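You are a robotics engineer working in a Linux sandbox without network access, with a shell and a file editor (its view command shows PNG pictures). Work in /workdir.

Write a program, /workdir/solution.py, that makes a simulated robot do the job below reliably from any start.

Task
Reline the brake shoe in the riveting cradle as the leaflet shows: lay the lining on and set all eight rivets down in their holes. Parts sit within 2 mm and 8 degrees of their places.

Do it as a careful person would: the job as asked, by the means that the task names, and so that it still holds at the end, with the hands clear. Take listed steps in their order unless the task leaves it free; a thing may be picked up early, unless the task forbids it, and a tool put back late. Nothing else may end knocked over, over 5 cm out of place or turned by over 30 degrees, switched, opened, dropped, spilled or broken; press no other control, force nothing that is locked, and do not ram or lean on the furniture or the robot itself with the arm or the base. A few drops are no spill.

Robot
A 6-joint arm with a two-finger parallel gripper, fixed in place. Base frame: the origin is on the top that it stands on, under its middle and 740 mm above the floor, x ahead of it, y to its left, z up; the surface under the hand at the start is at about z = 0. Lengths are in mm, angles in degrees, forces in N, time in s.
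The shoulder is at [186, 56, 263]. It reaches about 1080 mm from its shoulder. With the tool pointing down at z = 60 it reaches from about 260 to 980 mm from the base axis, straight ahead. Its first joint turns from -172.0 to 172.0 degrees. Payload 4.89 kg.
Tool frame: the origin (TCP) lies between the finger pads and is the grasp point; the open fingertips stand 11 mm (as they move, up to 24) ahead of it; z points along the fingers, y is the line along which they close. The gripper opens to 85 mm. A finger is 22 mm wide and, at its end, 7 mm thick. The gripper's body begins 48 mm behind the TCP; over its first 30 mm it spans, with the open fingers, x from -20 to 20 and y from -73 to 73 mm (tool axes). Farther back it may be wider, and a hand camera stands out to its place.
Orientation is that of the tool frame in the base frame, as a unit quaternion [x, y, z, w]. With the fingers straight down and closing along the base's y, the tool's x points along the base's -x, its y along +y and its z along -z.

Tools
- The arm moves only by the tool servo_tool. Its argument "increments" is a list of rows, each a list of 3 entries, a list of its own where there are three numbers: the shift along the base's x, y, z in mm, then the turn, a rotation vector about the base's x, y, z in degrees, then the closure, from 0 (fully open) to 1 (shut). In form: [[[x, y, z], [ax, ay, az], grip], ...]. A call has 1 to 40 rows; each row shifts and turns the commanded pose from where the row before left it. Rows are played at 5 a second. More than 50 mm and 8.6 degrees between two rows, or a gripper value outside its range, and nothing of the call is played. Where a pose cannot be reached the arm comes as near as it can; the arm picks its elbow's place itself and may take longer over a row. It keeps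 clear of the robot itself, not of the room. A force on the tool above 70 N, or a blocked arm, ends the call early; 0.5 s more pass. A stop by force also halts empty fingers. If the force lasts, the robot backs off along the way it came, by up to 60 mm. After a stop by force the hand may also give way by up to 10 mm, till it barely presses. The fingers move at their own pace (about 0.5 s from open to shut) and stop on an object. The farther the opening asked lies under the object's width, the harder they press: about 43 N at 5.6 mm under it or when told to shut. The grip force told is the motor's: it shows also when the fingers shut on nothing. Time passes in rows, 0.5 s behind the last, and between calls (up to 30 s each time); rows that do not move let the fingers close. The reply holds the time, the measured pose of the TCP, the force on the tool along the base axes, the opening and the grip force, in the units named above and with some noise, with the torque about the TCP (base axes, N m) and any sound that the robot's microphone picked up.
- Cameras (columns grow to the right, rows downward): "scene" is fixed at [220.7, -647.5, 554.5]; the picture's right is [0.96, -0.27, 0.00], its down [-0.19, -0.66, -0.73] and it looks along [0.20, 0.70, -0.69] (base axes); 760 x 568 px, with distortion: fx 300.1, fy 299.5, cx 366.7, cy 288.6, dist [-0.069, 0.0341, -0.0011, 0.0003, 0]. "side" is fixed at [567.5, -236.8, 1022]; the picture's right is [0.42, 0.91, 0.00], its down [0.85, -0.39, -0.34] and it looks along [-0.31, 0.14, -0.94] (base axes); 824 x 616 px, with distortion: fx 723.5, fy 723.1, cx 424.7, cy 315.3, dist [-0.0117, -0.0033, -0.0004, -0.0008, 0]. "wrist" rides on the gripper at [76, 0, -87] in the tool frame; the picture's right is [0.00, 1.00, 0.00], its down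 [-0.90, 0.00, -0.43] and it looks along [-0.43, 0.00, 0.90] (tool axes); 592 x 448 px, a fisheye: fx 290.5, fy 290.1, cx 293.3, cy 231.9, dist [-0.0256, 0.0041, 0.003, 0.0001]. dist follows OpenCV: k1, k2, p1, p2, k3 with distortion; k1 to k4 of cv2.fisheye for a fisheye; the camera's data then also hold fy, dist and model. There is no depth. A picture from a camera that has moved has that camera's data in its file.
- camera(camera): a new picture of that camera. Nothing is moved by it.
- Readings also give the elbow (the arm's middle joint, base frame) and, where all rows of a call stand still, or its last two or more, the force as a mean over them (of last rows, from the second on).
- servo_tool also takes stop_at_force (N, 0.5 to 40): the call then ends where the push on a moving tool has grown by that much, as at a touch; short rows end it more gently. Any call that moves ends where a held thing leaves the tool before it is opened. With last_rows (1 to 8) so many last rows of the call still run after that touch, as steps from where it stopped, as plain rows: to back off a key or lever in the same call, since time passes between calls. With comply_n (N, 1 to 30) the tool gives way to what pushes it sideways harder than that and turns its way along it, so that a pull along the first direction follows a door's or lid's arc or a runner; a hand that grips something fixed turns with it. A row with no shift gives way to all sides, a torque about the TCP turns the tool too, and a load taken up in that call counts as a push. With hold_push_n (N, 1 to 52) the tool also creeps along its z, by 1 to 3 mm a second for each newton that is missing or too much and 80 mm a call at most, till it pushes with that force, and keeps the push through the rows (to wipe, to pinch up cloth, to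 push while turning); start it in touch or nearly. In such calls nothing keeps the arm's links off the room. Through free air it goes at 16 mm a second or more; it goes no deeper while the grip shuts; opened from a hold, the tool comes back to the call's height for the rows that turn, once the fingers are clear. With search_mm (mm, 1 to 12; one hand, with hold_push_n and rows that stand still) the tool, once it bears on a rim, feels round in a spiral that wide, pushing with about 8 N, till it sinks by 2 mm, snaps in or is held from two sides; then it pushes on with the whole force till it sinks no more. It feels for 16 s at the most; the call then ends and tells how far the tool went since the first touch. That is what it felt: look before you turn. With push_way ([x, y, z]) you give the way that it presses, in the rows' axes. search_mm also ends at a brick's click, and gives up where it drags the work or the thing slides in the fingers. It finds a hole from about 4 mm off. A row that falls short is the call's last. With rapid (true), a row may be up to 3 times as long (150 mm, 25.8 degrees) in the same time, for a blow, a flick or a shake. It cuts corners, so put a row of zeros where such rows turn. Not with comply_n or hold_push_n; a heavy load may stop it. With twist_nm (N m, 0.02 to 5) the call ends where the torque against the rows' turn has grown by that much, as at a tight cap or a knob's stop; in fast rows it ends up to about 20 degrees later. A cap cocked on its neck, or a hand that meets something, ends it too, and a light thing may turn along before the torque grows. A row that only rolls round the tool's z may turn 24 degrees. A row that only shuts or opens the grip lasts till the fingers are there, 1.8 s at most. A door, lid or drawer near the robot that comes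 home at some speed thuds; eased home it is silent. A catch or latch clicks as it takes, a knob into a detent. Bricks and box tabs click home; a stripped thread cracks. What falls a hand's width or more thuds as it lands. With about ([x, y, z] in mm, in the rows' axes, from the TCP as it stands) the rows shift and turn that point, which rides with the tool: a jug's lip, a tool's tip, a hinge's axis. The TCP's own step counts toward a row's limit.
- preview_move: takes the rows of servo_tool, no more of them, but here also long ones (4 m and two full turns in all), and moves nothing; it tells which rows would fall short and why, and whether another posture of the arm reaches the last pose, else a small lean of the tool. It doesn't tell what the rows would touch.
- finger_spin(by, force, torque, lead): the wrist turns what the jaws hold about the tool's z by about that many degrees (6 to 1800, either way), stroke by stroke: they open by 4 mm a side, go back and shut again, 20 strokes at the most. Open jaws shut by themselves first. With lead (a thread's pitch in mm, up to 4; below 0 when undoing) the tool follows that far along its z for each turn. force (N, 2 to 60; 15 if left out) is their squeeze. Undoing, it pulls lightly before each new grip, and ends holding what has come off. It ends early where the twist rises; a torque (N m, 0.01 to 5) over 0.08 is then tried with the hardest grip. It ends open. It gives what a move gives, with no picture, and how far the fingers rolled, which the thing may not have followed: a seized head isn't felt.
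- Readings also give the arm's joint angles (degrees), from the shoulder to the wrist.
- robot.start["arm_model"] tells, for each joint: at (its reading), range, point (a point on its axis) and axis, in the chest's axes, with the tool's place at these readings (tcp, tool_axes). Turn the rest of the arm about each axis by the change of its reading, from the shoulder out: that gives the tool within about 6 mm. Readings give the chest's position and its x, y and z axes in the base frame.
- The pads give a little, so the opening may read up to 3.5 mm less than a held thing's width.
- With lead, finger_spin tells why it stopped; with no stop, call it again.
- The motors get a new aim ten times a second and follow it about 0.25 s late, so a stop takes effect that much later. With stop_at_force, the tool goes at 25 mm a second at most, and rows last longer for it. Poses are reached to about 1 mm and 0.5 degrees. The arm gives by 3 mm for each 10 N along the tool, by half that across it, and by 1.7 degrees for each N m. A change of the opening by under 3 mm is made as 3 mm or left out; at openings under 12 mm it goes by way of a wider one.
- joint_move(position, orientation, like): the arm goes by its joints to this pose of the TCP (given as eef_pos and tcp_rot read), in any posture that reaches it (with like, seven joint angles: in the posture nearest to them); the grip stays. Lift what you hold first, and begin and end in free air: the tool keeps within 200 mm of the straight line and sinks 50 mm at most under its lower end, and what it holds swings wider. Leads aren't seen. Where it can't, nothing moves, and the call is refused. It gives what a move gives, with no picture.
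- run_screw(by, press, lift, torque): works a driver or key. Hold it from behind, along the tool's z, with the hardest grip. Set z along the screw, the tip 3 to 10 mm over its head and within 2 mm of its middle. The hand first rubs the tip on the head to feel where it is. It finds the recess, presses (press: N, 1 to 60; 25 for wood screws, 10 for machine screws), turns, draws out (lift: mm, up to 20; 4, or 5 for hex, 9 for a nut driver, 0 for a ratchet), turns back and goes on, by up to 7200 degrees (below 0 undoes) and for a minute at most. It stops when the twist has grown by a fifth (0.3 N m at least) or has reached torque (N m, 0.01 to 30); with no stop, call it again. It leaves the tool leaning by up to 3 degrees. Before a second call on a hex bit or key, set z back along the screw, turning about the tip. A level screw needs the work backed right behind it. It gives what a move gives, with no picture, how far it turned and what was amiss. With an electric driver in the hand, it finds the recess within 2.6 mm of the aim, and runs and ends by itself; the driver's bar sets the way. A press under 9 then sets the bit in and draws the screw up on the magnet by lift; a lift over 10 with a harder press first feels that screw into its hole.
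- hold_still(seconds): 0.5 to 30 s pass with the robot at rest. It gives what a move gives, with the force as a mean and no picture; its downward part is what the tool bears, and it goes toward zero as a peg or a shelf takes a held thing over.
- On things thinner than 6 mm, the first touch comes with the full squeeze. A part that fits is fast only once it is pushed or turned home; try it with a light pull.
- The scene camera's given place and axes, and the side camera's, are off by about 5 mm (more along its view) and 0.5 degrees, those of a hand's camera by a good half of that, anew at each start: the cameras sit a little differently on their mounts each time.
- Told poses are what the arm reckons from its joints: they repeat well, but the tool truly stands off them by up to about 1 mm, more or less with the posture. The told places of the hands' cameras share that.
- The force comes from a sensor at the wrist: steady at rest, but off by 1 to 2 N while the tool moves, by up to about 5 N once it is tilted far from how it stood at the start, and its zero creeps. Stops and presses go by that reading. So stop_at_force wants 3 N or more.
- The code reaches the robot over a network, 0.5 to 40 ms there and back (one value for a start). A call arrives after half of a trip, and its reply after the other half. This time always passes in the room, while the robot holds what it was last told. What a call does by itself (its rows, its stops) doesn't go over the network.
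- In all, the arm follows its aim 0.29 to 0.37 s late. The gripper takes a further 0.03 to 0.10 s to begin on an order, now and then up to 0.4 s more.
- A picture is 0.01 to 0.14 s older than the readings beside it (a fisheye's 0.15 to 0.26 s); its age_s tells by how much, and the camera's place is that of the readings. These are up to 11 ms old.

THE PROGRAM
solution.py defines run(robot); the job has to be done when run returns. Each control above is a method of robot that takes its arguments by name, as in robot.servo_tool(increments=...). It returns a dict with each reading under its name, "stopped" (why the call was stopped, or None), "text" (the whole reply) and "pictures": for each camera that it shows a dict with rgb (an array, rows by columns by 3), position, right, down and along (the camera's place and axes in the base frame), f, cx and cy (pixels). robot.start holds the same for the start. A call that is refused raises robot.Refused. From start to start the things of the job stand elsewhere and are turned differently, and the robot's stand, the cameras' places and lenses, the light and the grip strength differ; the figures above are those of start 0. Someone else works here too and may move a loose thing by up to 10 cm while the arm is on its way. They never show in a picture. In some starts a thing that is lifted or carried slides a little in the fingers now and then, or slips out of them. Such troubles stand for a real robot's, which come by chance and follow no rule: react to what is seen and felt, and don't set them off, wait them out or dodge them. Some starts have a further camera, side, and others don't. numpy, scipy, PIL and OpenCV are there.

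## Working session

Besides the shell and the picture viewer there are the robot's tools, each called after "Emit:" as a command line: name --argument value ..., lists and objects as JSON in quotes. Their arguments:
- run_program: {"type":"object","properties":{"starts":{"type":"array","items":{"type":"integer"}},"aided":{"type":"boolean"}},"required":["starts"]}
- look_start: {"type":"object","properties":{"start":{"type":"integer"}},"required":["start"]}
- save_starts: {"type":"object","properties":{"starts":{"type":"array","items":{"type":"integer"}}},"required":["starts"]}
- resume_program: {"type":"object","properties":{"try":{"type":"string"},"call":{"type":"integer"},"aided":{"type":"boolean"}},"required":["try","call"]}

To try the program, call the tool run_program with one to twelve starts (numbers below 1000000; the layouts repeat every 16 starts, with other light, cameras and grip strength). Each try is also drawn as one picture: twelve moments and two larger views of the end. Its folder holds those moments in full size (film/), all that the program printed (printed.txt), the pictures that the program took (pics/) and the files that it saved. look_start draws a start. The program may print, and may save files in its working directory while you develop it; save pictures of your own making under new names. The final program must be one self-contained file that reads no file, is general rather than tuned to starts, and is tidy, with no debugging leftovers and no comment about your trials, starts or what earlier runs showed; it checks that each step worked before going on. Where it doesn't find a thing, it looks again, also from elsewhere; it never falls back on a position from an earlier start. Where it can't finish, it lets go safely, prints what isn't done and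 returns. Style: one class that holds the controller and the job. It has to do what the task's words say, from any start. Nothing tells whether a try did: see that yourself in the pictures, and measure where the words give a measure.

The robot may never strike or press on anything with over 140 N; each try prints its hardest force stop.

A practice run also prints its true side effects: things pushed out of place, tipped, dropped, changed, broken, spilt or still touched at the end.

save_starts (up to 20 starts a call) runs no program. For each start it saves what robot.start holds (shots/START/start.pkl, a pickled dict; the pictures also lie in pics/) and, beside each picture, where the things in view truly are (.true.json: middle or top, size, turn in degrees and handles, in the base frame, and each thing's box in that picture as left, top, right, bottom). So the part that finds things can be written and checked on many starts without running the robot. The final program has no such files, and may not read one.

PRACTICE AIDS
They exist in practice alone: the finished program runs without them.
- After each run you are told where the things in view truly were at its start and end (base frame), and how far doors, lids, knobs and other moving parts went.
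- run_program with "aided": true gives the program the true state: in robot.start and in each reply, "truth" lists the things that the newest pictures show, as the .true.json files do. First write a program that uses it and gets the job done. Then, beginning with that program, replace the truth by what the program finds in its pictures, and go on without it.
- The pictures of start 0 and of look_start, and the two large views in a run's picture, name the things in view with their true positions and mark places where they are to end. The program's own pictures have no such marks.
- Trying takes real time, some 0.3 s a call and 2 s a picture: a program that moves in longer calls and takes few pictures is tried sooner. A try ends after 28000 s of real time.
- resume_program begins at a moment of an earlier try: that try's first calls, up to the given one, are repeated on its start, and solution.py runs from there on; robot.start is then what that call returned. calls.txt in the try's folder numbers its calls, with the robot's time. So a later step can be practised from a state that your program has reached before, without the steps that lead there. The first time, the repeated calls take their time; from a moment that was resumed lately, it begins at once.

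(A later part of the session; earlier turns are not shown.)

```bash
cd /workdir && cat > summ.py <<'E'
import sys,glob,re
for d in sorted(glob.glob('/workdir/runs/%03d_*'%int(sys.argv[1])),key=lambda d:int(d.split('start')[1])):
    L=open(d+'/notes.txt').read().split('\n'); out=[]; pushes=[]
    for l in L:
        m=re.match(r'(\d+)s c(\d+) #(-?\d+) (.*)',l)
        if not m: continue
        t,c,v,s=m.groups(); w=s.split()
        if w[0]=='push': out.append(('' if w[1]=='0' else ',')+'%.1f'%float(w[3]))
        elif w[0]=='set': out.append(f' s{w[1]}d{float(w[3]):.0f}:')
        elif w[0]=='in': out.append(' L:')
        elif w[0]=='held' and (float(w[1])<.35 or max(abs(float(x)) for x in re.search(r'\[(.*?)\]',s)[1].split())>1.5): out.append(f' [#{v} held {w[1]} '+''.join(re.findall(r'\[.*?\]',s)[:2])+']')
        elif w[0]=='TROUBLE': out.append(f' <c{c}#{v} {" ".join(w[1:])[:42]}>')
        elif w[0]=='press': out.append(f' PRESS{float(w[3]):.1f}')
        elif w[0]=='aside': out.append(' ASIDE')
        elif w[0]=='seat' and w[1]=='again': out.append(f' again#{v}:{w[3]}')
        elif w[0]=='flip': out.append(' f')
        elif w[0]=='way': out.append('r')
        elif w[0]=='lining' and w[1]=='off' and not any('off' in o for o in out): out.append(' off'+re.search(r'\[.*?\]',s)[0])
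        elif w[0]=='Traceback': out.append(' CRASH')
        elif w[0]=='cpu': out.append(f' | {t}s cpu{float(w[1]):.0f}')
    print(d.split('_')[-1],''.join(out)[:int(sys.argv[2]) if len(sys.argv)>2 else 900])
E
```

```text
(no output)
```

Emit:
run_program --starts '[0,1,2,3,4,5,6,7,8,9,10,11]' --aided true

```text
start 0: the program ran to its end; ended at 620 s after 471 calls; force stops 0; side effects: none; picture: runs/019_start0/film.png
truly, at the start (base frame, mm): new brake lining middle [286.0, 213.0, 32.0], turned -98.0 degrees; brass rivet middle [225.0, -30.0, 10.0], turned -107.0 degrees; brass rivet middle [396.0, -188.0, 10.0], turned 53.0 degrees; brass rivet middle [281.0, -229.0, 22.0], turned -98.0 degrees; brass rivet middle [348.0, -305.0, 22.0], turned -90.0 degrees; brass rivet middle [167.0, -301.0, 10.0], turned -59.0 degrees; brass rivet middle [348.0, -351.0, 22.0], turned -90.0 degrees; brass rivet middle [252.0, -377.0, 22.0], turned -80.0 degrees; brass rivet middle [427.0, -420.0, 22.0], turned 135.0 degrees; rivet board middle [343.0, -328.0, 10.0], turned -90.0 degrees
truly, at the end (base frame, mm): new brake lining middle [310.0, -75.0, 89.0], turned 90.0 degrees; brass rivet middle [326.0, -50.0, 92.0], turned -56.0 degrees; brass rivet middle [294.0, -101.0, 92.0], turned 34.0 degrees; brass rivet middle [329.0, -100.0, 109.0], turned 165.0 degrees; brass rivet middle [235.0, 215.0, 18.0], turned -69.0 degrees; brass rivet middle [285.0, 202.0, 18.0], turned 83.0 degrees; brass rivet middle [270.0, 221.0, 18.0], turned 71.0 degrees; brass rivet middle [294.0, -50.0, 92.0], turned -79.0 degrees; brass rivet middle [306.0, 264.0, 18.0], turned -54.0 degrees; riveting cradle middle [310.0, -75.0, 49.0], turned -90.0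 degrees; relining leaflet middle [571.0, -56.0, 133.0], turned -92.0 degrees; rivet board middle [343.0, -328.0, 10.0], turned -90.0 degrees; lining board middle [306.0, 210.0, 6.0], turned -98.0 degrees
Stopped: the rivet is not made out in the hand.
Not done: 5 of the eight rivets are not set.

start 1: the program ran to its end; ended at 329 s after 212 calls; force stops 0; side effects: none; picture: runs/019_start1/film.png
truly, at the start (base frame, mm): new brake lining middle [305.0, 244.0, 32.0], turned -83.0 degrees; brass rivet middle [225.0, -244.0, 22.0], turned -47.0 degrees; brass rivet middle [419.0, 35.0, 10.0], turned -69.0 degrees; brass rivet middle [260.0, -400.0, 22.0], turned -161.0 degrees; brass rivet middle [330.0, -275.0, 22.0], turned -81.0 degrees; brass rivet middle [209.0, -93.0, 10.0], turned 3.0 degrees; brass rivet middle [337.0, -320.0, 22.0], turned -81.0 degrees; brass rivet middle [185.0, -226.0, 10.0], turned 51.0 degrees; brass rivet middle [375.0, -288.0, 22.0], turned -79.0 degrees; lining board middle [325.0, 246.0, 6.0], turned -83.0 degrees; relining leaflet middle [569.0, -15.0, 133.0], turned -93.0 degrees; riveting cradle middle [310.0, -25.0, 49.0], turned -90.0 degrees
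truly, at the end (base frame, mm): new brake lining middle [310.0, -25.0, 89.0], turned -90.0 degrees; brass rivet middle [326.0, -50.0, 92.0], turned -50.0 degrees; brass rivet middle [326.0, 1.0, 92.0], turned -87.0 degrees; brass rivet middle [295.0, 0.0, 92.0], turned -160.0 degrees; brass rivet middle [326.0, 49.0, 76.0], turned -79.0 degrees; brass rivet middle [294.0, 49.0, 76.0], turned -166.0 degrees; brass rivet middle [326.0, -99.0, 76.0], turned -31.0 degrees; brass rivet middle [295.0, -51.0, 92.0], turned 55.0 degrees; brass rivet middle [295.0, -99.0, 76.0], turned 28.0 degrees; riveting cradle middle [310.0, -25.0, 49.0], turned -90.0 degrees; relining leaflet middle [569.0, -15.0, 133.0], turned -93.0 degrees; rivet board middle [329.0, -298.0, 10.0], turned -81.0 degrees; lining board middle [325.0, 246.0, 6.0], turned -83.0 degrees

start 2: the program ran to its end; ended at 338 s after 225 calls; force stops 0; side effects: none; picture: runs/019_start2/film.png
truly, at the start (base frame, mm): new brake lining middle [301.0, 198.0, 32.0], turned -88.0 degrees; brass rivet middle [212.0, -173.0, 10.0], turned -42.0 degrees; brass rivet middle [419.0, -26.0, 10.0], turned -26.0 degrees; brass rivet middle [169.0, -348.0, 10.0], turned -131.0 degrees; brass rivet middle [328.0, -327.0, 22.0], turned -86.0 degrees; brass rivet middle [259.0, -469.0, 10.0], turned -105.0 degrees; brass rivet middle [332.0, -373.0, 22.0], turned -86.0 degrees; brass rivet middle [238.0, -395.0, 22.0], turned 20.0 degrees; brass rivet middle [393.0, -188.0, 10.0], turned -117.0 degrees; relining leaflet middle [560.0, -48.0, 133.0], turned -90.0 degrees; rivet board middle [325.0, -350.0, 10.0], turned -86.0 degrees
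truly, at the end (base frame, mm): new brake lining middle [309.0, -75.0, 89.0], turned 90.0 degrees; brass rivet middle [326.0, -100.0, 92.0], turned -33.0 degrees; brass rivet middle [326.0, -49.0, 92.0], turned 169.0 degrees; brass rivet middle [325.0, -1.0, 76.0], turned -53.0 degrees; brass rivet middle [294.0, -1.0, 76.0], turned 31.0 degrees; brass rivet middle [294.0, -49.0, 92.0], turned -101.0 degrees; brass rivet middle [294.0, -149.0, 76.0], turned -102.0 degrees; brass rivet middle [325.0, -149.0, 76.0], turned 103.0 degrees; brass rivet middle [294.0, -100.0, 92.0], turned -146.0 degrees; riveting cradle middle [310.0, -75.0, 49.0], turned -90.0 degrees; relining leaflet middle [560.0, -48.0, 133.0], turned -90.0 degrees; rivet board middle [325.0, -350.0, 10.0], turned -86.0 degrees; lining board middle [321.0, 199.0, 6.0], turned -88.0 degrees

start 3: the program ran to its end; ended at 469 s after 325 calls; force stops 0; side effects: none; picture: runs/019_start3/film.png
truly, at the start (base frame, mm): new brake lining middle [293.0, 307.0, 32.0], turned -98.0 degrees; brass rivet middle [256.0, -127.0, 6.0], turned 170.0 degrees; brass rivet middle [392.0, 155.0, 10.0], turned -168.0 degrees; brass rivet middle [224.0, -53.0, 10.0], turned 32.0 degrees; brass rivet middle [332.0, -217.0, 22.0], turned -90.0 degrees; brass rivet middle [168.0, -317.0, 10.0], turned 104.0 degrees; brass rivet middle [332.0, -263.0, 22.0], turned -90.0 degrees; brass rivet middle [252.0, -345.0, 10.0], turned -135.0 degrees; brass rivet middle [409.0, -174.0, 22.0], turned 101.0 degrees; relining leaflet middle [552.0, 62.0, 133.0], turned -89.0 degrees; riveting cradle middle [310.0, 25.0, 49.0], turned -90.0 degrees; rivet board middle [327.0, -240.0, 10.0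], turned -90.0 degrees
truly, at the end (base frame, mm): new brake lining middle [309.0, 25.0, 89.0], turned -90.0 degrees; brass rivet middle [294.0, 99.0, 77.0], turned -170.0 degrees; brass rivet middle [325.0, 50.0, 92.0], turned 175.0 degrees; brass rivet middle [294.0, -1.0, 92.0], turned 101.0 degrees; brass rivet middle [325.0, 99.0, 77.0], turned -57.0 degrees; brass rivet middle [325.0, -49.0, 76.0], turned 170.0 degrees; brass rivet middle [294.0, -49.0, 76.0], turned 29.0 degrees; brass rivet middle [294.0, 50.0, 92.0], turned 147.0 degrees; brass rivet middle [326.0, -1.0, 92.0], turned 101.0 degrees; riveting cradle middle [310.0, 25.0, 49.0], turned -90.0 degrees; relining leaflet middle [552.0, 62.0, 133.0], turned -89.0 degrees; rivet board middle [327.0, -240.0, 10.0], turned -90.0 degrees; lining board middle [312.0, 304.0, 6.0], turned -98.0 degrees

start 4: the program ran to its end; ended at 331 s after 218 calls; force stops 0; side effects: none; picture: runs/019_start4/film.png
truly, at the start (base frame, mm): new brake lining middle [288.0, 291.0, 32.0], turned -91.0 degrees; brass rivet middle [263.0, -330.0, 22.0], turned 175.0 degrees; brass rivet middle [399.0, -258.0, 22.0], turned 79.0 degrees; brass rivet middle [183.0, -297.0, 10.0], turned 118.0 degrees; brass rivet middle [342.0, -212.0, 22.0], turned -93.0 degrees; brass rivet middle [190.0, -222.0, 10.0], turned -162.0 degrees; brass rivet middle [340.0, -258.0, 22.0], turned -93.0 degrees; brass rivet middle [292.0, -378.0, 10.0], turned -53.0 degrees; brass rivet middle [414.0, -350.0, 6.0], turned 8.0 degrees; relining leaflet middle [562.0, 49.0, 133.0], turned -88.0 degrees; riveting cradle middle [310.0, 25.0, 49.0], turned -90.0 degrees
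truly, at the end (base frame, mm): new brake lining middle [310.0, 25.0, 89.0], turned -90.0 degrees; brass rivet middle [294.0, -49.0, 76.0], turned -102.0 degrees; brass rivet middle [294.0, 99.0, 76.0], turned 171.0 degrees; brass rivet middle [326.0, 99.0, 76.0], turned -171.0 degrees; brass rivet middle [326.0, 51.0, 92.0], turned -143.0 degrees; brass rivet middle [294.0, 0.0, 92.0], turned -108.0 degrees; brass rivet middle [325.0, -1.0, 92.0], turned -54.0 degrees; brass rivet middle [294.0, 51.0, 92.0], turned 56.0 degrees; brass rivet middle [326.0, -49.0, 76.0], turned 31.0 degrees; riveting cradle middle [310.0, 25.0, 49.0], turned -90.0 degrees; relining leaflet middle [562.0, 49.0, 133.0], turned -88.0 degrees; rivet board middle [336.0, -235.0, 10.0], turned -93.0 degrees; lining board middle [307.0, 290.0, 6.0], turned -91.0 degrees

start 5: the program ran to its end; ended at 505 s after 357 calls; force stops 0; side effects: none; picture: runs/019_start5/film.png
truly, at the start (base frame, mm): new brake lining middle [294.0, 209.0, 32.0], turned -91.0 degrees; brass rivet middle [212.0, -205.0, 10.0], turned -178.0 degrees; brass rivet middle [403.0, -9.0, 10.0], turned 104.0 degrees; brass rivet middle [238.0, -446.0, 6.0], turned 68.0 degrees; brass rivet middle [320.0, -312.0, 22.0], turned -90.0 degrees; brass rivet middle [286.0, -293.0, 22.0], turned 132.0 degrees; brass rivet middle [320.0, -358.0, 22.0], turned -90.0 degrees; brass rivet middle [179.0, -419.0, 10.0], turned 23.0 degrees; brass rivet middle [347.0, -442.0, 10.0], turned 125.0 degrees; rivet board middle [315.0, -335.0, 10.0], turned -90.0 degrees
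truly, at the end (base frame, mm): new brake lining middle [310.0, -75.0, 89.0], turned 90.0 degrees; brass rivet middle [294.0, -101.0, 92.0], turned 167.0 degrees; brass rivet middle [325.0, -49.0, 92.0], turned 78.0 degrees; brass rivet middle [294.0, -149.0, 76.0], turned 78.0 degrees; brass rivet middle [294.0, -49.0, 92.0], turned -56.0 degrees; brass rivet middle [325.0, -101.0, 92.0], turned 145.0 degrees; brass rivet middle [295.0, -1.0, 77.0], turned -103.0 degrees; brass rivet middle [326.0, -1.0, 77.0], turned 102.0 degrees; brass rivet middle [326.0, -149.0, 76.0], turned 174.0 degrees; riveting cradle middle [310.0, -75.0, 49.0], turned -90.0 degrees; rivet board middle [315.0, -335.0, 10.0], turned -90.0 degrees; relining leaflet middle [575.0, -107.0, 133.0], turned -91.0 degrees; lining board middle [314.0, 209.0, 6.0], turned -91.0 degrees

start 6: the program ran to its end; ended at 382 s after 247 calls; force stops 0; side effects: none; picture: runs/019_start6/film.png
truly, at the start (base frame, mm): new brake lining middle [299.0, 197.0, 32.0], turned -90.0 degrees; brass rivet middle [224.0, -109.0, 10.0], turned 146.0 degrees; brass rivet middle [406.0, -443.0, 10.0], turned -170.0 degrees; brass rivet middle [210.0, -212.0, 10.0], turned 100.0 degrees; brass rivet middle [320.0, -312.0, 22.0], turned -90.0 degrees; brass rivet middle [304.0, -230.0, 10.0], turned -151.0 degrees; brass rivet middle [320.0, -358.0, 22.0], turned -90.0 degrees; brass rivet middle [303.0, -430.0, 22.0], turned -108.0 degrees; brass rivet middle [404.0, -158.0, 10.0], turned 147.0 degrees; relining leaflet middle [570.0, -42.0, 133.0], turned -93.0 degrees; lining board middle [319.0, 197.0, 6.0], turned -90.0 degrees; riveting cradle middle [310.0, -75.0,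 49.0], turned -90.0 degrees
truly, at the end (base frame, mm): new brake lining middle [310.0, -75.0, 89.0], turned 90.0 degrees; brass rivet middle [326.0, -49.0, 92.0], turned 147.0 degrees; brass rivet middle [295.0, -1.0, 76.0], turned -78.0 degrees; brass rivet middle [190.0, -121.0, 6.0], turned 125.0 degrees; brass rivet middle [326.0, -1.0, 76.0], turned 53.0 degrees; brass rivet middle [294.0, -100.0, 92.0], turned -147.0 degrees; brass rivet middle [326.0, -100.0, 92.0], turned -96.0 degrees; brass rivet middle [294.0, -49.0, 92.0], turned -101.0 degrees; brass rivet middle [294.0, -149.0, 77.0], turned 170.0 degrees; riveting cradle middle [310.0, -75.0, 49.0], turned -90.0 degrees; relining leaflet middle [570.0, -42.0, 133.0], turned -93.0 degrees; rivet board middle [315.0, -335.0, 10.0], turned -90.0 degrees; lining board middle [319.0, 197.0, 6.0], turned -90.0 degrees
Stopped: the arm finds no free way.
Not done: 1 of the eight rivets are not set.

start 7: the program ran to its end; ended at 327 s after 214 calls; force stops 0; side effects: none; picture: runs/019_start7/film.png
truly, at the start (base frame, mm): new brake lining middle [295.0, 285.0, 32.0], turned -90.0 degrees; brass rivet middle [272.0, -127.0, 10.0], turned 100.0 degrees; brass rivet middle [400.0, -289.0, 22.0], turned 125.0 degrees; brass rivet middle [225.0, -319.0, 22.0], turned 106.0 degrees; brass rivet middle [320.0, -212.0, 22.0], turned -90.0 degrees; brass rivet middle [192.0, -290.0, 10.0], turned 15.0 degrees; brass rivet middle [320.0, -258.0, 22.0], turned -90.0 degrees; brass rivet middle [217.0, -216.0, 22.0], turned -145.0 degrees; brass rivet middle [394.0, -18.0, 10.0], turned 151.0 degrees; relining leaflet middle [557.0, 12.0, 133.0], turned -84.0 degrees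; riveting cradle middle [310.0, 25.0, 49.0], turned -90.0 degrees; lining board middle [315.0, 285.0, 6.0], turned -90.0 degrees
truly, at the end (base frame, mm): new brake lining middle [310.0, 25.0, 89.0], turned -90.0 degrees; brass rivet middle [294.0, 0.0, 92.0], turned 115.0 degrees; brass rivet middle [294.0, -49.0, 76.0], turned 127.0 degrees; brass rivet middle [294.0, 51.0, 92.0], turned -33.0 degrees; brass rivet middle [325.0, 0.0, 92.0], turned -92.0 degrees; brass rivet middle [326.0, -49.0, 76.0], turned 127.0 degrees; brass rivet middle [326.0, 99.0, 76.0], turned -10.0 degrees; brass rivet middle [294.0, 99.0, 76.0], turned -31.0 degrees; brass rivet middle [326.0, 51.0, 92.0], turned -177.0 degrees; riveting cradle middle [310.0, 25.0, 49.0], turned -90.0 degrees; relining leaflet middle [557.0, 12.0, 133.0], turned -84.0 degrees; rivet board middle [315.0, -235.0, 10.0], turned -90.0 degrees; lining board middle [315.0, 285.0, 6.0], turned -90.0 degrees

start 8: the program ran to its end; ended at 307 s after 205 calls; force stops 0; side effects: none; picture: runs/019_start8/film.png
truly, at the start (base frame, mm): new brake lining middle [300.0, 189.0, 32.0], turned -95.0 degrees; brass rivet middle [202.0, -404.0, 6.0], turned -90.0 degrees; brass rivet middle [341.0, -240.0, 22.0], turned 78.0 degrees; brass rivet middle [239.0, -457.0, 10.0], turned -71.0 degrees; brass rivet middle [320.0, -312.0, 22.0], turned -90.0 degrees; brass rivet middle [192.0, -454.0, 10.0], turned -143.0 degrees; brass rivet middle [320.0, -358.0, 22.0], turned -90.0 degrees; brass rivet middle [299.0, -466.0, 10.0], turned 95.0 degrees; brass rivet middle [391.0, -229.0, 10.0], turned 128.0 degrees; rivet board middle [315.0, -335.0, 10.0], turned -90.0 degrees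; riveting cradle middle [310.0, -75.0, 49.0], turned -90.0 degrees
truly, at the end (base frame, mm): new brake lining middle [311.0, -75.0, 89.0], turned 90.0 degrees; brass rivet middle [326.0, -149.0, 77.0], turned -53.0 degrees; brass rivet middle [326.0, -49.0, 92.0], turned 101.0 degrees; brass rivet middle [326.0, -1.0, 76.0], turned 102.0 degrees; brass rivet middle [326.0, -100.0, 92.0], turned -69.0 degrees; brass rivet middle [295.0, -149.0, 77.0], turned -149.0 degrees; brass rivet middle [295.0, -1.0, 76.0], turned -10.0 degrees; brass rivet middle [295.0, -49.0, 92.0], turned 101.0 degrees; brass rivet middle [295.0, -100.0, 92.0], turned 107.0 degrees; riveting cradle middle [310.0, -75.0, 49.0], turned -90.0 degrees; relining leaflet middle [563.0, -41.0, 133.0], turned -93.0 degrees; rivet board middle [315.0, -335.0, 10.0], turned -90.0 degrees; lining board middle [320.0, 187.0, 6.0], turned -95.0 degrees

start 9: the program ran to its end; ended at 312 s after 220 calls; force stops 0; side effects: none; picture: runs/019_start9/film.png
truly, at the start (base frame, mm): new brake lining middle [291.0, 202.0, 32.0], turned -90.0 degrees; brass rivet middle [205.0, -390.0, 6.0], turned 109.0 degrees; brass rivet middle [379.0, -256.0, 22.0], turned 47.0 degrees; brass rivet middle [296.0, -412.0, 22.0], turned 161.0 degrees; brass rivet middle [314.0, -319.0, 22.0], turned -81.0 degrees; brass rivet middle [215.0, -199.0, 10.0], turned 29.0 degrees; brass rivet middle [321.0, -364.0, 22.0], turned -81.0 degrees; brass rivet middle [211.0, -89.0, 10.0], turned -59.0 degrees; brass rivet middle [402.0, -333.0, 22.0], turned -132.0 degrees; rivet board middle [312.0, -342.0, 10.0], turned -81.0 degrees
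truly, at the end (base frame, mm): new brake lining middle [310.0, -75.0, 89.0], turned 90.0 degrees; brass rivet middle [294.0, -1.0, 76.0], turned 54.0 degrees; brass rivet middle [326.0, -100.0, 92.0], turned 49.0 degrees; brass rivet middle [294.0, -49.0, 92.0], turned -169.0 degrees; brass rivet middle [325.0, -1.0, 76.0], turned -53.0 degrees; brass rivet middle [294.0, -101.0, 92.0], turned 36.0 degrees; brass rivet middle [325.0, -149.0, 76.0], turned -31.0 degrees; brass rivet middle [326.0, -49.0, 92.0], turned -9.0 degrees; brass rivet middle [294.0, -149.0, 76.0], turned -149.0 degrees; riveting cradle middle [310.0, -75.0, 49.0], turned -90.0 degrees; relining leaflet middle [556.0, -38.0, 133.0], turned -93.0 degrees; rivet board middle [313.0, -342.0, 10.0], turned -81.0 degrees; lining board middle [311.0, 202.0, 6.0], turned -90.0 degrees

start 10: the program ran to its end; ended at 617 s after 398 calls; force stops 0; side effects: none; picture: runs/019_start10/film.png
truly, at the start (base frame, mm): new brake lining middle [299.0, 195.0, 32.0], turned -99.0 degrees; brass rivet middle [304.0, -232.0, 10.0], turned -24.0 degrees; brass rivet middle [412.0, -146.0, 10.0], turned -179.0 degrees; brass rivet middle [202.0, -478.0, 10.0], turned 174.0 degrees; brass rivet middle [340.0, -317.0, 22.0], turned -87.0 degrees; brass rivet middle [180.0, -394.0, 10.0], turned -39.0 degrees; brass rivet middle [342.0, -363.0, 22.0], turned -87.0 degrees; brass rivet middle [232.0, -179.0, 10.0], turned -124.0 degrees; brass rivet middle [373.0, -444.0, 10.0], turned -180.0 degrees; rivet board middle [336.0, -340.0, 10.0], turned -87.0 degrees; relining leaflet middle [572.0, -101.0, 133.0], turned -90.0 degrees; riveting cradle middle [310.0, -75.0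, 49.0], turned -90.0 degrees
truly, at the end (base frame, mm): new brake lining middle [311.0, -75.0, 89.0], turned 90.0 degrees; brass rivet middle [295.0, -100.0, 92.0], turned -34.0 degrees; brass rivet middle [294.0, -49.0, 92.0], turned 169.0 degrees; brass rivet middle [294.0, -149.0, 77.0], turned -127.0 degrees; brass rivet middle [294.0, -1.0, 76.0], turned -94.0 degrees; brass rivet middle [326.0, -149.0, 77.0], turned -53.0 degrees; brass rivet middle [326.0, -1.0, 76.0], turned -32.0 degrees; brass rivet middle [326.0, -49.0, 92.0], turned -124.0 degrees; brass rivet middle [326.0, -100.0, 92.0], turned 169.0 degrees; riveting cradle middle [310.0, -75.0, 49.0], turned -90.0 degrees; relining leaflet middle [572.0, -101.0, 133.0], turned -90.0 degrees; rivet board middle [338.0, -339.0, 10.0], turned -87.0 degrees; lining board middle [319.0, 192.0, 6.0], turned -99.0 degrees

start 11: the program ran to its end; ended at 222 s after 164 calls; force stops 0; side effects: none; picture: runs/019_start11/film.png
truly, at the start (base frame, mm): new brake lining middle [53.0, 356.0, 32.0], turned -45.0 degrees; brass rivet middle [195.0, 109.0, 10.0], turned 122.0 degrees; brass rivet middle [576.0, -66.0, 10.0], turned 143.0 degrees; brass rivet middle [532.0, -102.0, 22.0], turned -16.0 degrees; brass rivet middle [474.0, 14.0, 22.0], turned -41.0 degrees; brass rivet middle [433.0, -72.0, 22.0], turned -133.0 degrees; brass rivet middle [508.0, -16.0, 22.0], turned -41.0 degrees; brass rivet middle [460.0, -124.0, 10.0], turned -52.0 degrees; brass rivet middle [505.0, 111.0, 22.0], turned -52.0 degrees; rivet board middle [488.0, -4.0, 10.0], turned -41.0 degrees
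truly, at the end (base frame, mm): new brake lining middle [272.0, 166.0, 89.0], turned -45.0 degrees; brass rivet middle [195.0, 109.0, 10.0], turned 122.0 degrees; brass rivet middle [576.0, -66.0, 10.0], turned 143.0 degrees; brass rivet middle [532.0, -102.0, 22.0], turned -16.0 degrees; brass rivet middle [474.0, 14.0, 22.0], turned -41.0 degrees; brass rivet middle [433.0, -72.0, 22.0], turned -133.0 degrees; brass rivet middle [508.0, -16.0, 22.0], turned -41.0 degrees; brass rivet middle [460.0, -124.0, 10.0], turned -52.0 degrees; brass rivet middle [505.0, 111.0, 22.0], turned -52.0 degrees; riveting cradle middle [272.0, 166.0, 49.0], turned -45.0 degrees; rivet board middle [488.0, -4.0, 10.0], turned -41.0 degrees; relining leaflet middle [435.0, 384.0, 133.0], turned -45.0 degrees
Stopped: the lining is not found.
Not done: the lining is not on the shoe.
Not done: 8 of the eight rivets are not set.
```

```bash
cd /workdir; python3 summ.py 19
```

```text
start0  L:1.4 off[0.3 -0.1 0.5] f s0d16:-0.4 s1d15:-0.4 s2d16:0.2 <c113#25 a part slipped out of the fingers> <c122#28 the arm finds no free way> s3d16: <c133#30 the arm fell short of its aim> <c134#30 the arm fell short of its aim> s3d15: <c138#31 the arm fell short of its aim> <c139#31 the arm fell short of its aim> s3d15:18.5,18.1,16.0,8.6,7.5,7.8,7.6,7.7,7.3 <c161#32 a part does not go into its place> [#33 held 0.21 [-0.8 0.2 -0.7][5.2 -3.2 -0.1]] <c167#33 a part slipped out of the fingers> f s3d16: <c190#38 the arm fell short of its aim> <c191#38 the arm fell short of its aim> [#39 held 0.51 [-7.6 -0.1 -5.5][-0.4 11.9 0.1]] <c194#39 the arm finds no free way> ASIDE s3d16:18.9,17.8,10.0,9.9,8.9,9.8,9.5,8.2,10.1 <c238#44 a part does not go into its place> [#45 held 0.31 [-5.1 0.1 -3.9][5.8 -0.0 -0.0]]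 <c242#45 the arm finds no free way> ASIDE <c264#49 a part slipped out of the fingers> s3d16
start1  f L:1.0 off[-0.4 0.5 -0.4] f f s0d16:-0.2 s1d16:0.1 <c100#22 the part is not between the fingers> s2d16:0.4 s3d16:-0.1 f s4d15:7.2,0.7 s5d16:0.2 s6d16:-0.3 s7d16:6.2,0.9 | 329s cpu25
start2  L:6.9,7.6,7.2,7.3,6.2 <c37#6 a part does not go into its place> L:1.7 off[-0.6 -0.1 -0.2] f s0d16:4.4,6.4,7.7,7.7,0.1 s1d14:1.3 s2d16:0.2 s3d16:1.0 s4d16:3.4,4.1,-0.0 again#33:other PRESS0.1 s5d16:0.3 f s6d16:0.2 s7d16:0.8 | 338s cpu26
start3  f L:7.5,9.8,16.2,17.1,16.2 <c39#6 a part does not go into its place> L:7.0,10.2,16.8,15.2,11.4 <c53#7 a part does not go into its place> L:7.8,9.6,9.7,9.5,9.5 <c68#8 a part does not go into its place> L:8.0,10.6,10.2,10.0,9.7 <c83#9 a part does not go into its place> L:7.7,9.4,9.7,9.0,11.7 <c98#10 a part does not go into its place> L:10.5,2.4 off[0.6 -0.5 0.4] f f s0d14:-0.3 s1d16:0.0 s2d15:1.1 s3d16:0.6 <c217#37 the arm finds no free way> ASIDE f s4d15:-0.0 s5d15:7.2,8.3,6.2,7.2,0.2 s6d16:6.0,6.0,5.3,1.8 again#51:other PRESS0.7 s7d16:0.3 | 469s cpu34
start4  f L:6.4,7.1,7.5,6.9,7.6 <c39#6 a part does not go into its place> L:0.9 off[0.2 0.1 0.1] f f s0d16:-0.4 s1d14:-0.5 s2d16:0.1 s3d16:0.6 s4d16:1.2 s5d16:-0.1 s6d16:0.6 s7d15:3.4,-0.3 | 331s cpu24
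start5  L:7.2,8.2,9.2,7.0,9.2 <c37#6 a part does not go into its place> L:6.1,9.7,7.3,9.7,7.0 <c52#7 a part does not go into its place> L:7.6,6.7,8.7,6.0,11.0 <c67#8 a part does not go into its place> L:1.8 off[-0.9 -0.4 -0.6] f <c103#18 the arm fell short of its aim> f s0d16:4.5,5.5,7.9,0.6 s1d16:0.1 s2d16:0.4 s3d16:0.3 s4d15:0.7 s5d16:0.7 s6d16:3.2,6.5,8.8,8.5,7.7,7.7,8.7,7.4,9.1 <c242#42 a part does not go into its place> s6d15:0.1 s7d12:5.7,6.1,6.2,6.0,5.8,6.0,6.4,4.5,6.0 <c283#47 a part does not go into its place> <c284#47 the arm finds no free way> ASIDE <c306#51 a part slipped out of the fingers> s7d14:6.5,8.2,5.9,8.1,6.8,8.4,0.6 | 505s cpu32
start6  L:6.4,6.8,8.6,7.3,10.7 <c37#6 a part does not go into its place> L:1.1 off[-1.2 -1.2 -1.2] <c51#9 the lining does not lie on the shoe> L:2.3 f s0d16:0.2 s1d16:0.5 <c127#27 a rivet is not as it was seen> s2d16:5.3,9.1,5.3,1.3 <c164#34 the part is not between the fingers> s3d16:0.9 <c189#40 the arm finds no free way> s4d15:-0.0 s5d14:0.6 <c219#46 the arm finds no free way> f s6d16:8.0,7.8,7.2,7.5,-0.5 <c244#49 the arm finds no free way> <c244#49 the arm finds no free way> <c244#49 the arm finds no free way> <c244#49 the arm finds no free way> <c244#49 the arm finds no free way> <c244#49 the arm finds no free way> <c244#49 the arm finds no free way> <c244#49 the arm finds no free way> <c244#49 the arm finds no free way> <c244#49 the arm finds no free way> <c244#49 the arm finds no free way> <c244#49 the arm finds no free way> <c244#49 the arm finds no free way> <c244#49 the arm finds no fr
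start7  f L:5.4,0.8 off[1.1 0.5 -0.2] f s0d16: <c75#17 the arm fell short of its aim> s0d16:0.4 [#21 held 0.64 [-1.7 -0.1 -1.1][-0.2 3.0 0.0]] s1d15:6.7,6.1,6.7,1.1 again#24:other PRESS0.1 f s2d16:-0.1 s3d16:0.3 s4d16:0.4 s5d16:-0.7 s6d16:-0.4 s7d16:-0.4 | 327s cpu22
start8  L:6.2,1.2 off[1.3 0.8 0.2] f s0d16:-0.0 s1d16:-0.3 s2d16:0.4 s3d16:0.5 s4d16:-0.1 s5d15:8.1,9.9,2.1 f s6d16:-0.1 s7d15:0.7 again#43:seated | 307s cpu24
start9  L:7.3,7.5,7.0,7.3,7.5 <c37#6 a part does not go into its place> L:1.7 off[-0.5 0.7 -0.1] f s0d16:7.4,9.7,8.1,0.9 s1d15:-0.5 s2d16:-0.0 s3d16:-0.3r f s4d15:0.0 s5d16:0.4 s6d16:0.5 s7d13:0.5 | 312s cpu24
start10  L:7.1,9.2,8.5,9.2,8.2 <c37#6 a part does not go into its place> L:7.6,7.4,7.6,7.5,6.0 <c52#7 a part does not go into its place> L:7.4,7.5,7.8,7.8,7.8 <c67#8 a part does not go into its place> L:6.8,8.1,7.1,7.9,7.2 <c82#9 a part does not go into its place> L:7.6,6.7,8.2,7.0,6.6 <c97#10 a part does not go into its place> L:1.6 off[-0.6 -0.4 0.2] f <c133#20 the arm fell short of its aim> f s0d16:0.2 s1d16:0.2 s2d16:0.3 <c187#30 the part is not between the fingers> s3d16:3.8,4.0,7.0,7.8,7.3,7.4,4.2,3.8,4.0 <c226#35 a part does not go into its place> s3d16:0.0 s4d16:0.7 <c259#43 the arm finds no free way> s5d16:2.6,3.3,0.1 f s6d16:0.0 <c295#49 the arm finds no free way> <c298#50 a rivet is not as it was seen> <c307#53 the arm finds no free way> <c307#53 the arm finds no free way> <c314#54 the part is not between the fingers> <c324#57 the arm finds no free way> <c327#58 a rivet is not as it w
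start11  L:5.8,1.6 <c38#8 the lining does not lie on the shoe> <c56#14 the lining is not found> <c74#20 the lining is not found> <c92#26 the lining is not found> <c110#32 the lining is not found> <c128#38 the lining is not found> <c146#44 the lining is not found> <c164#50 the lining is not found> | 222s cpu21
```

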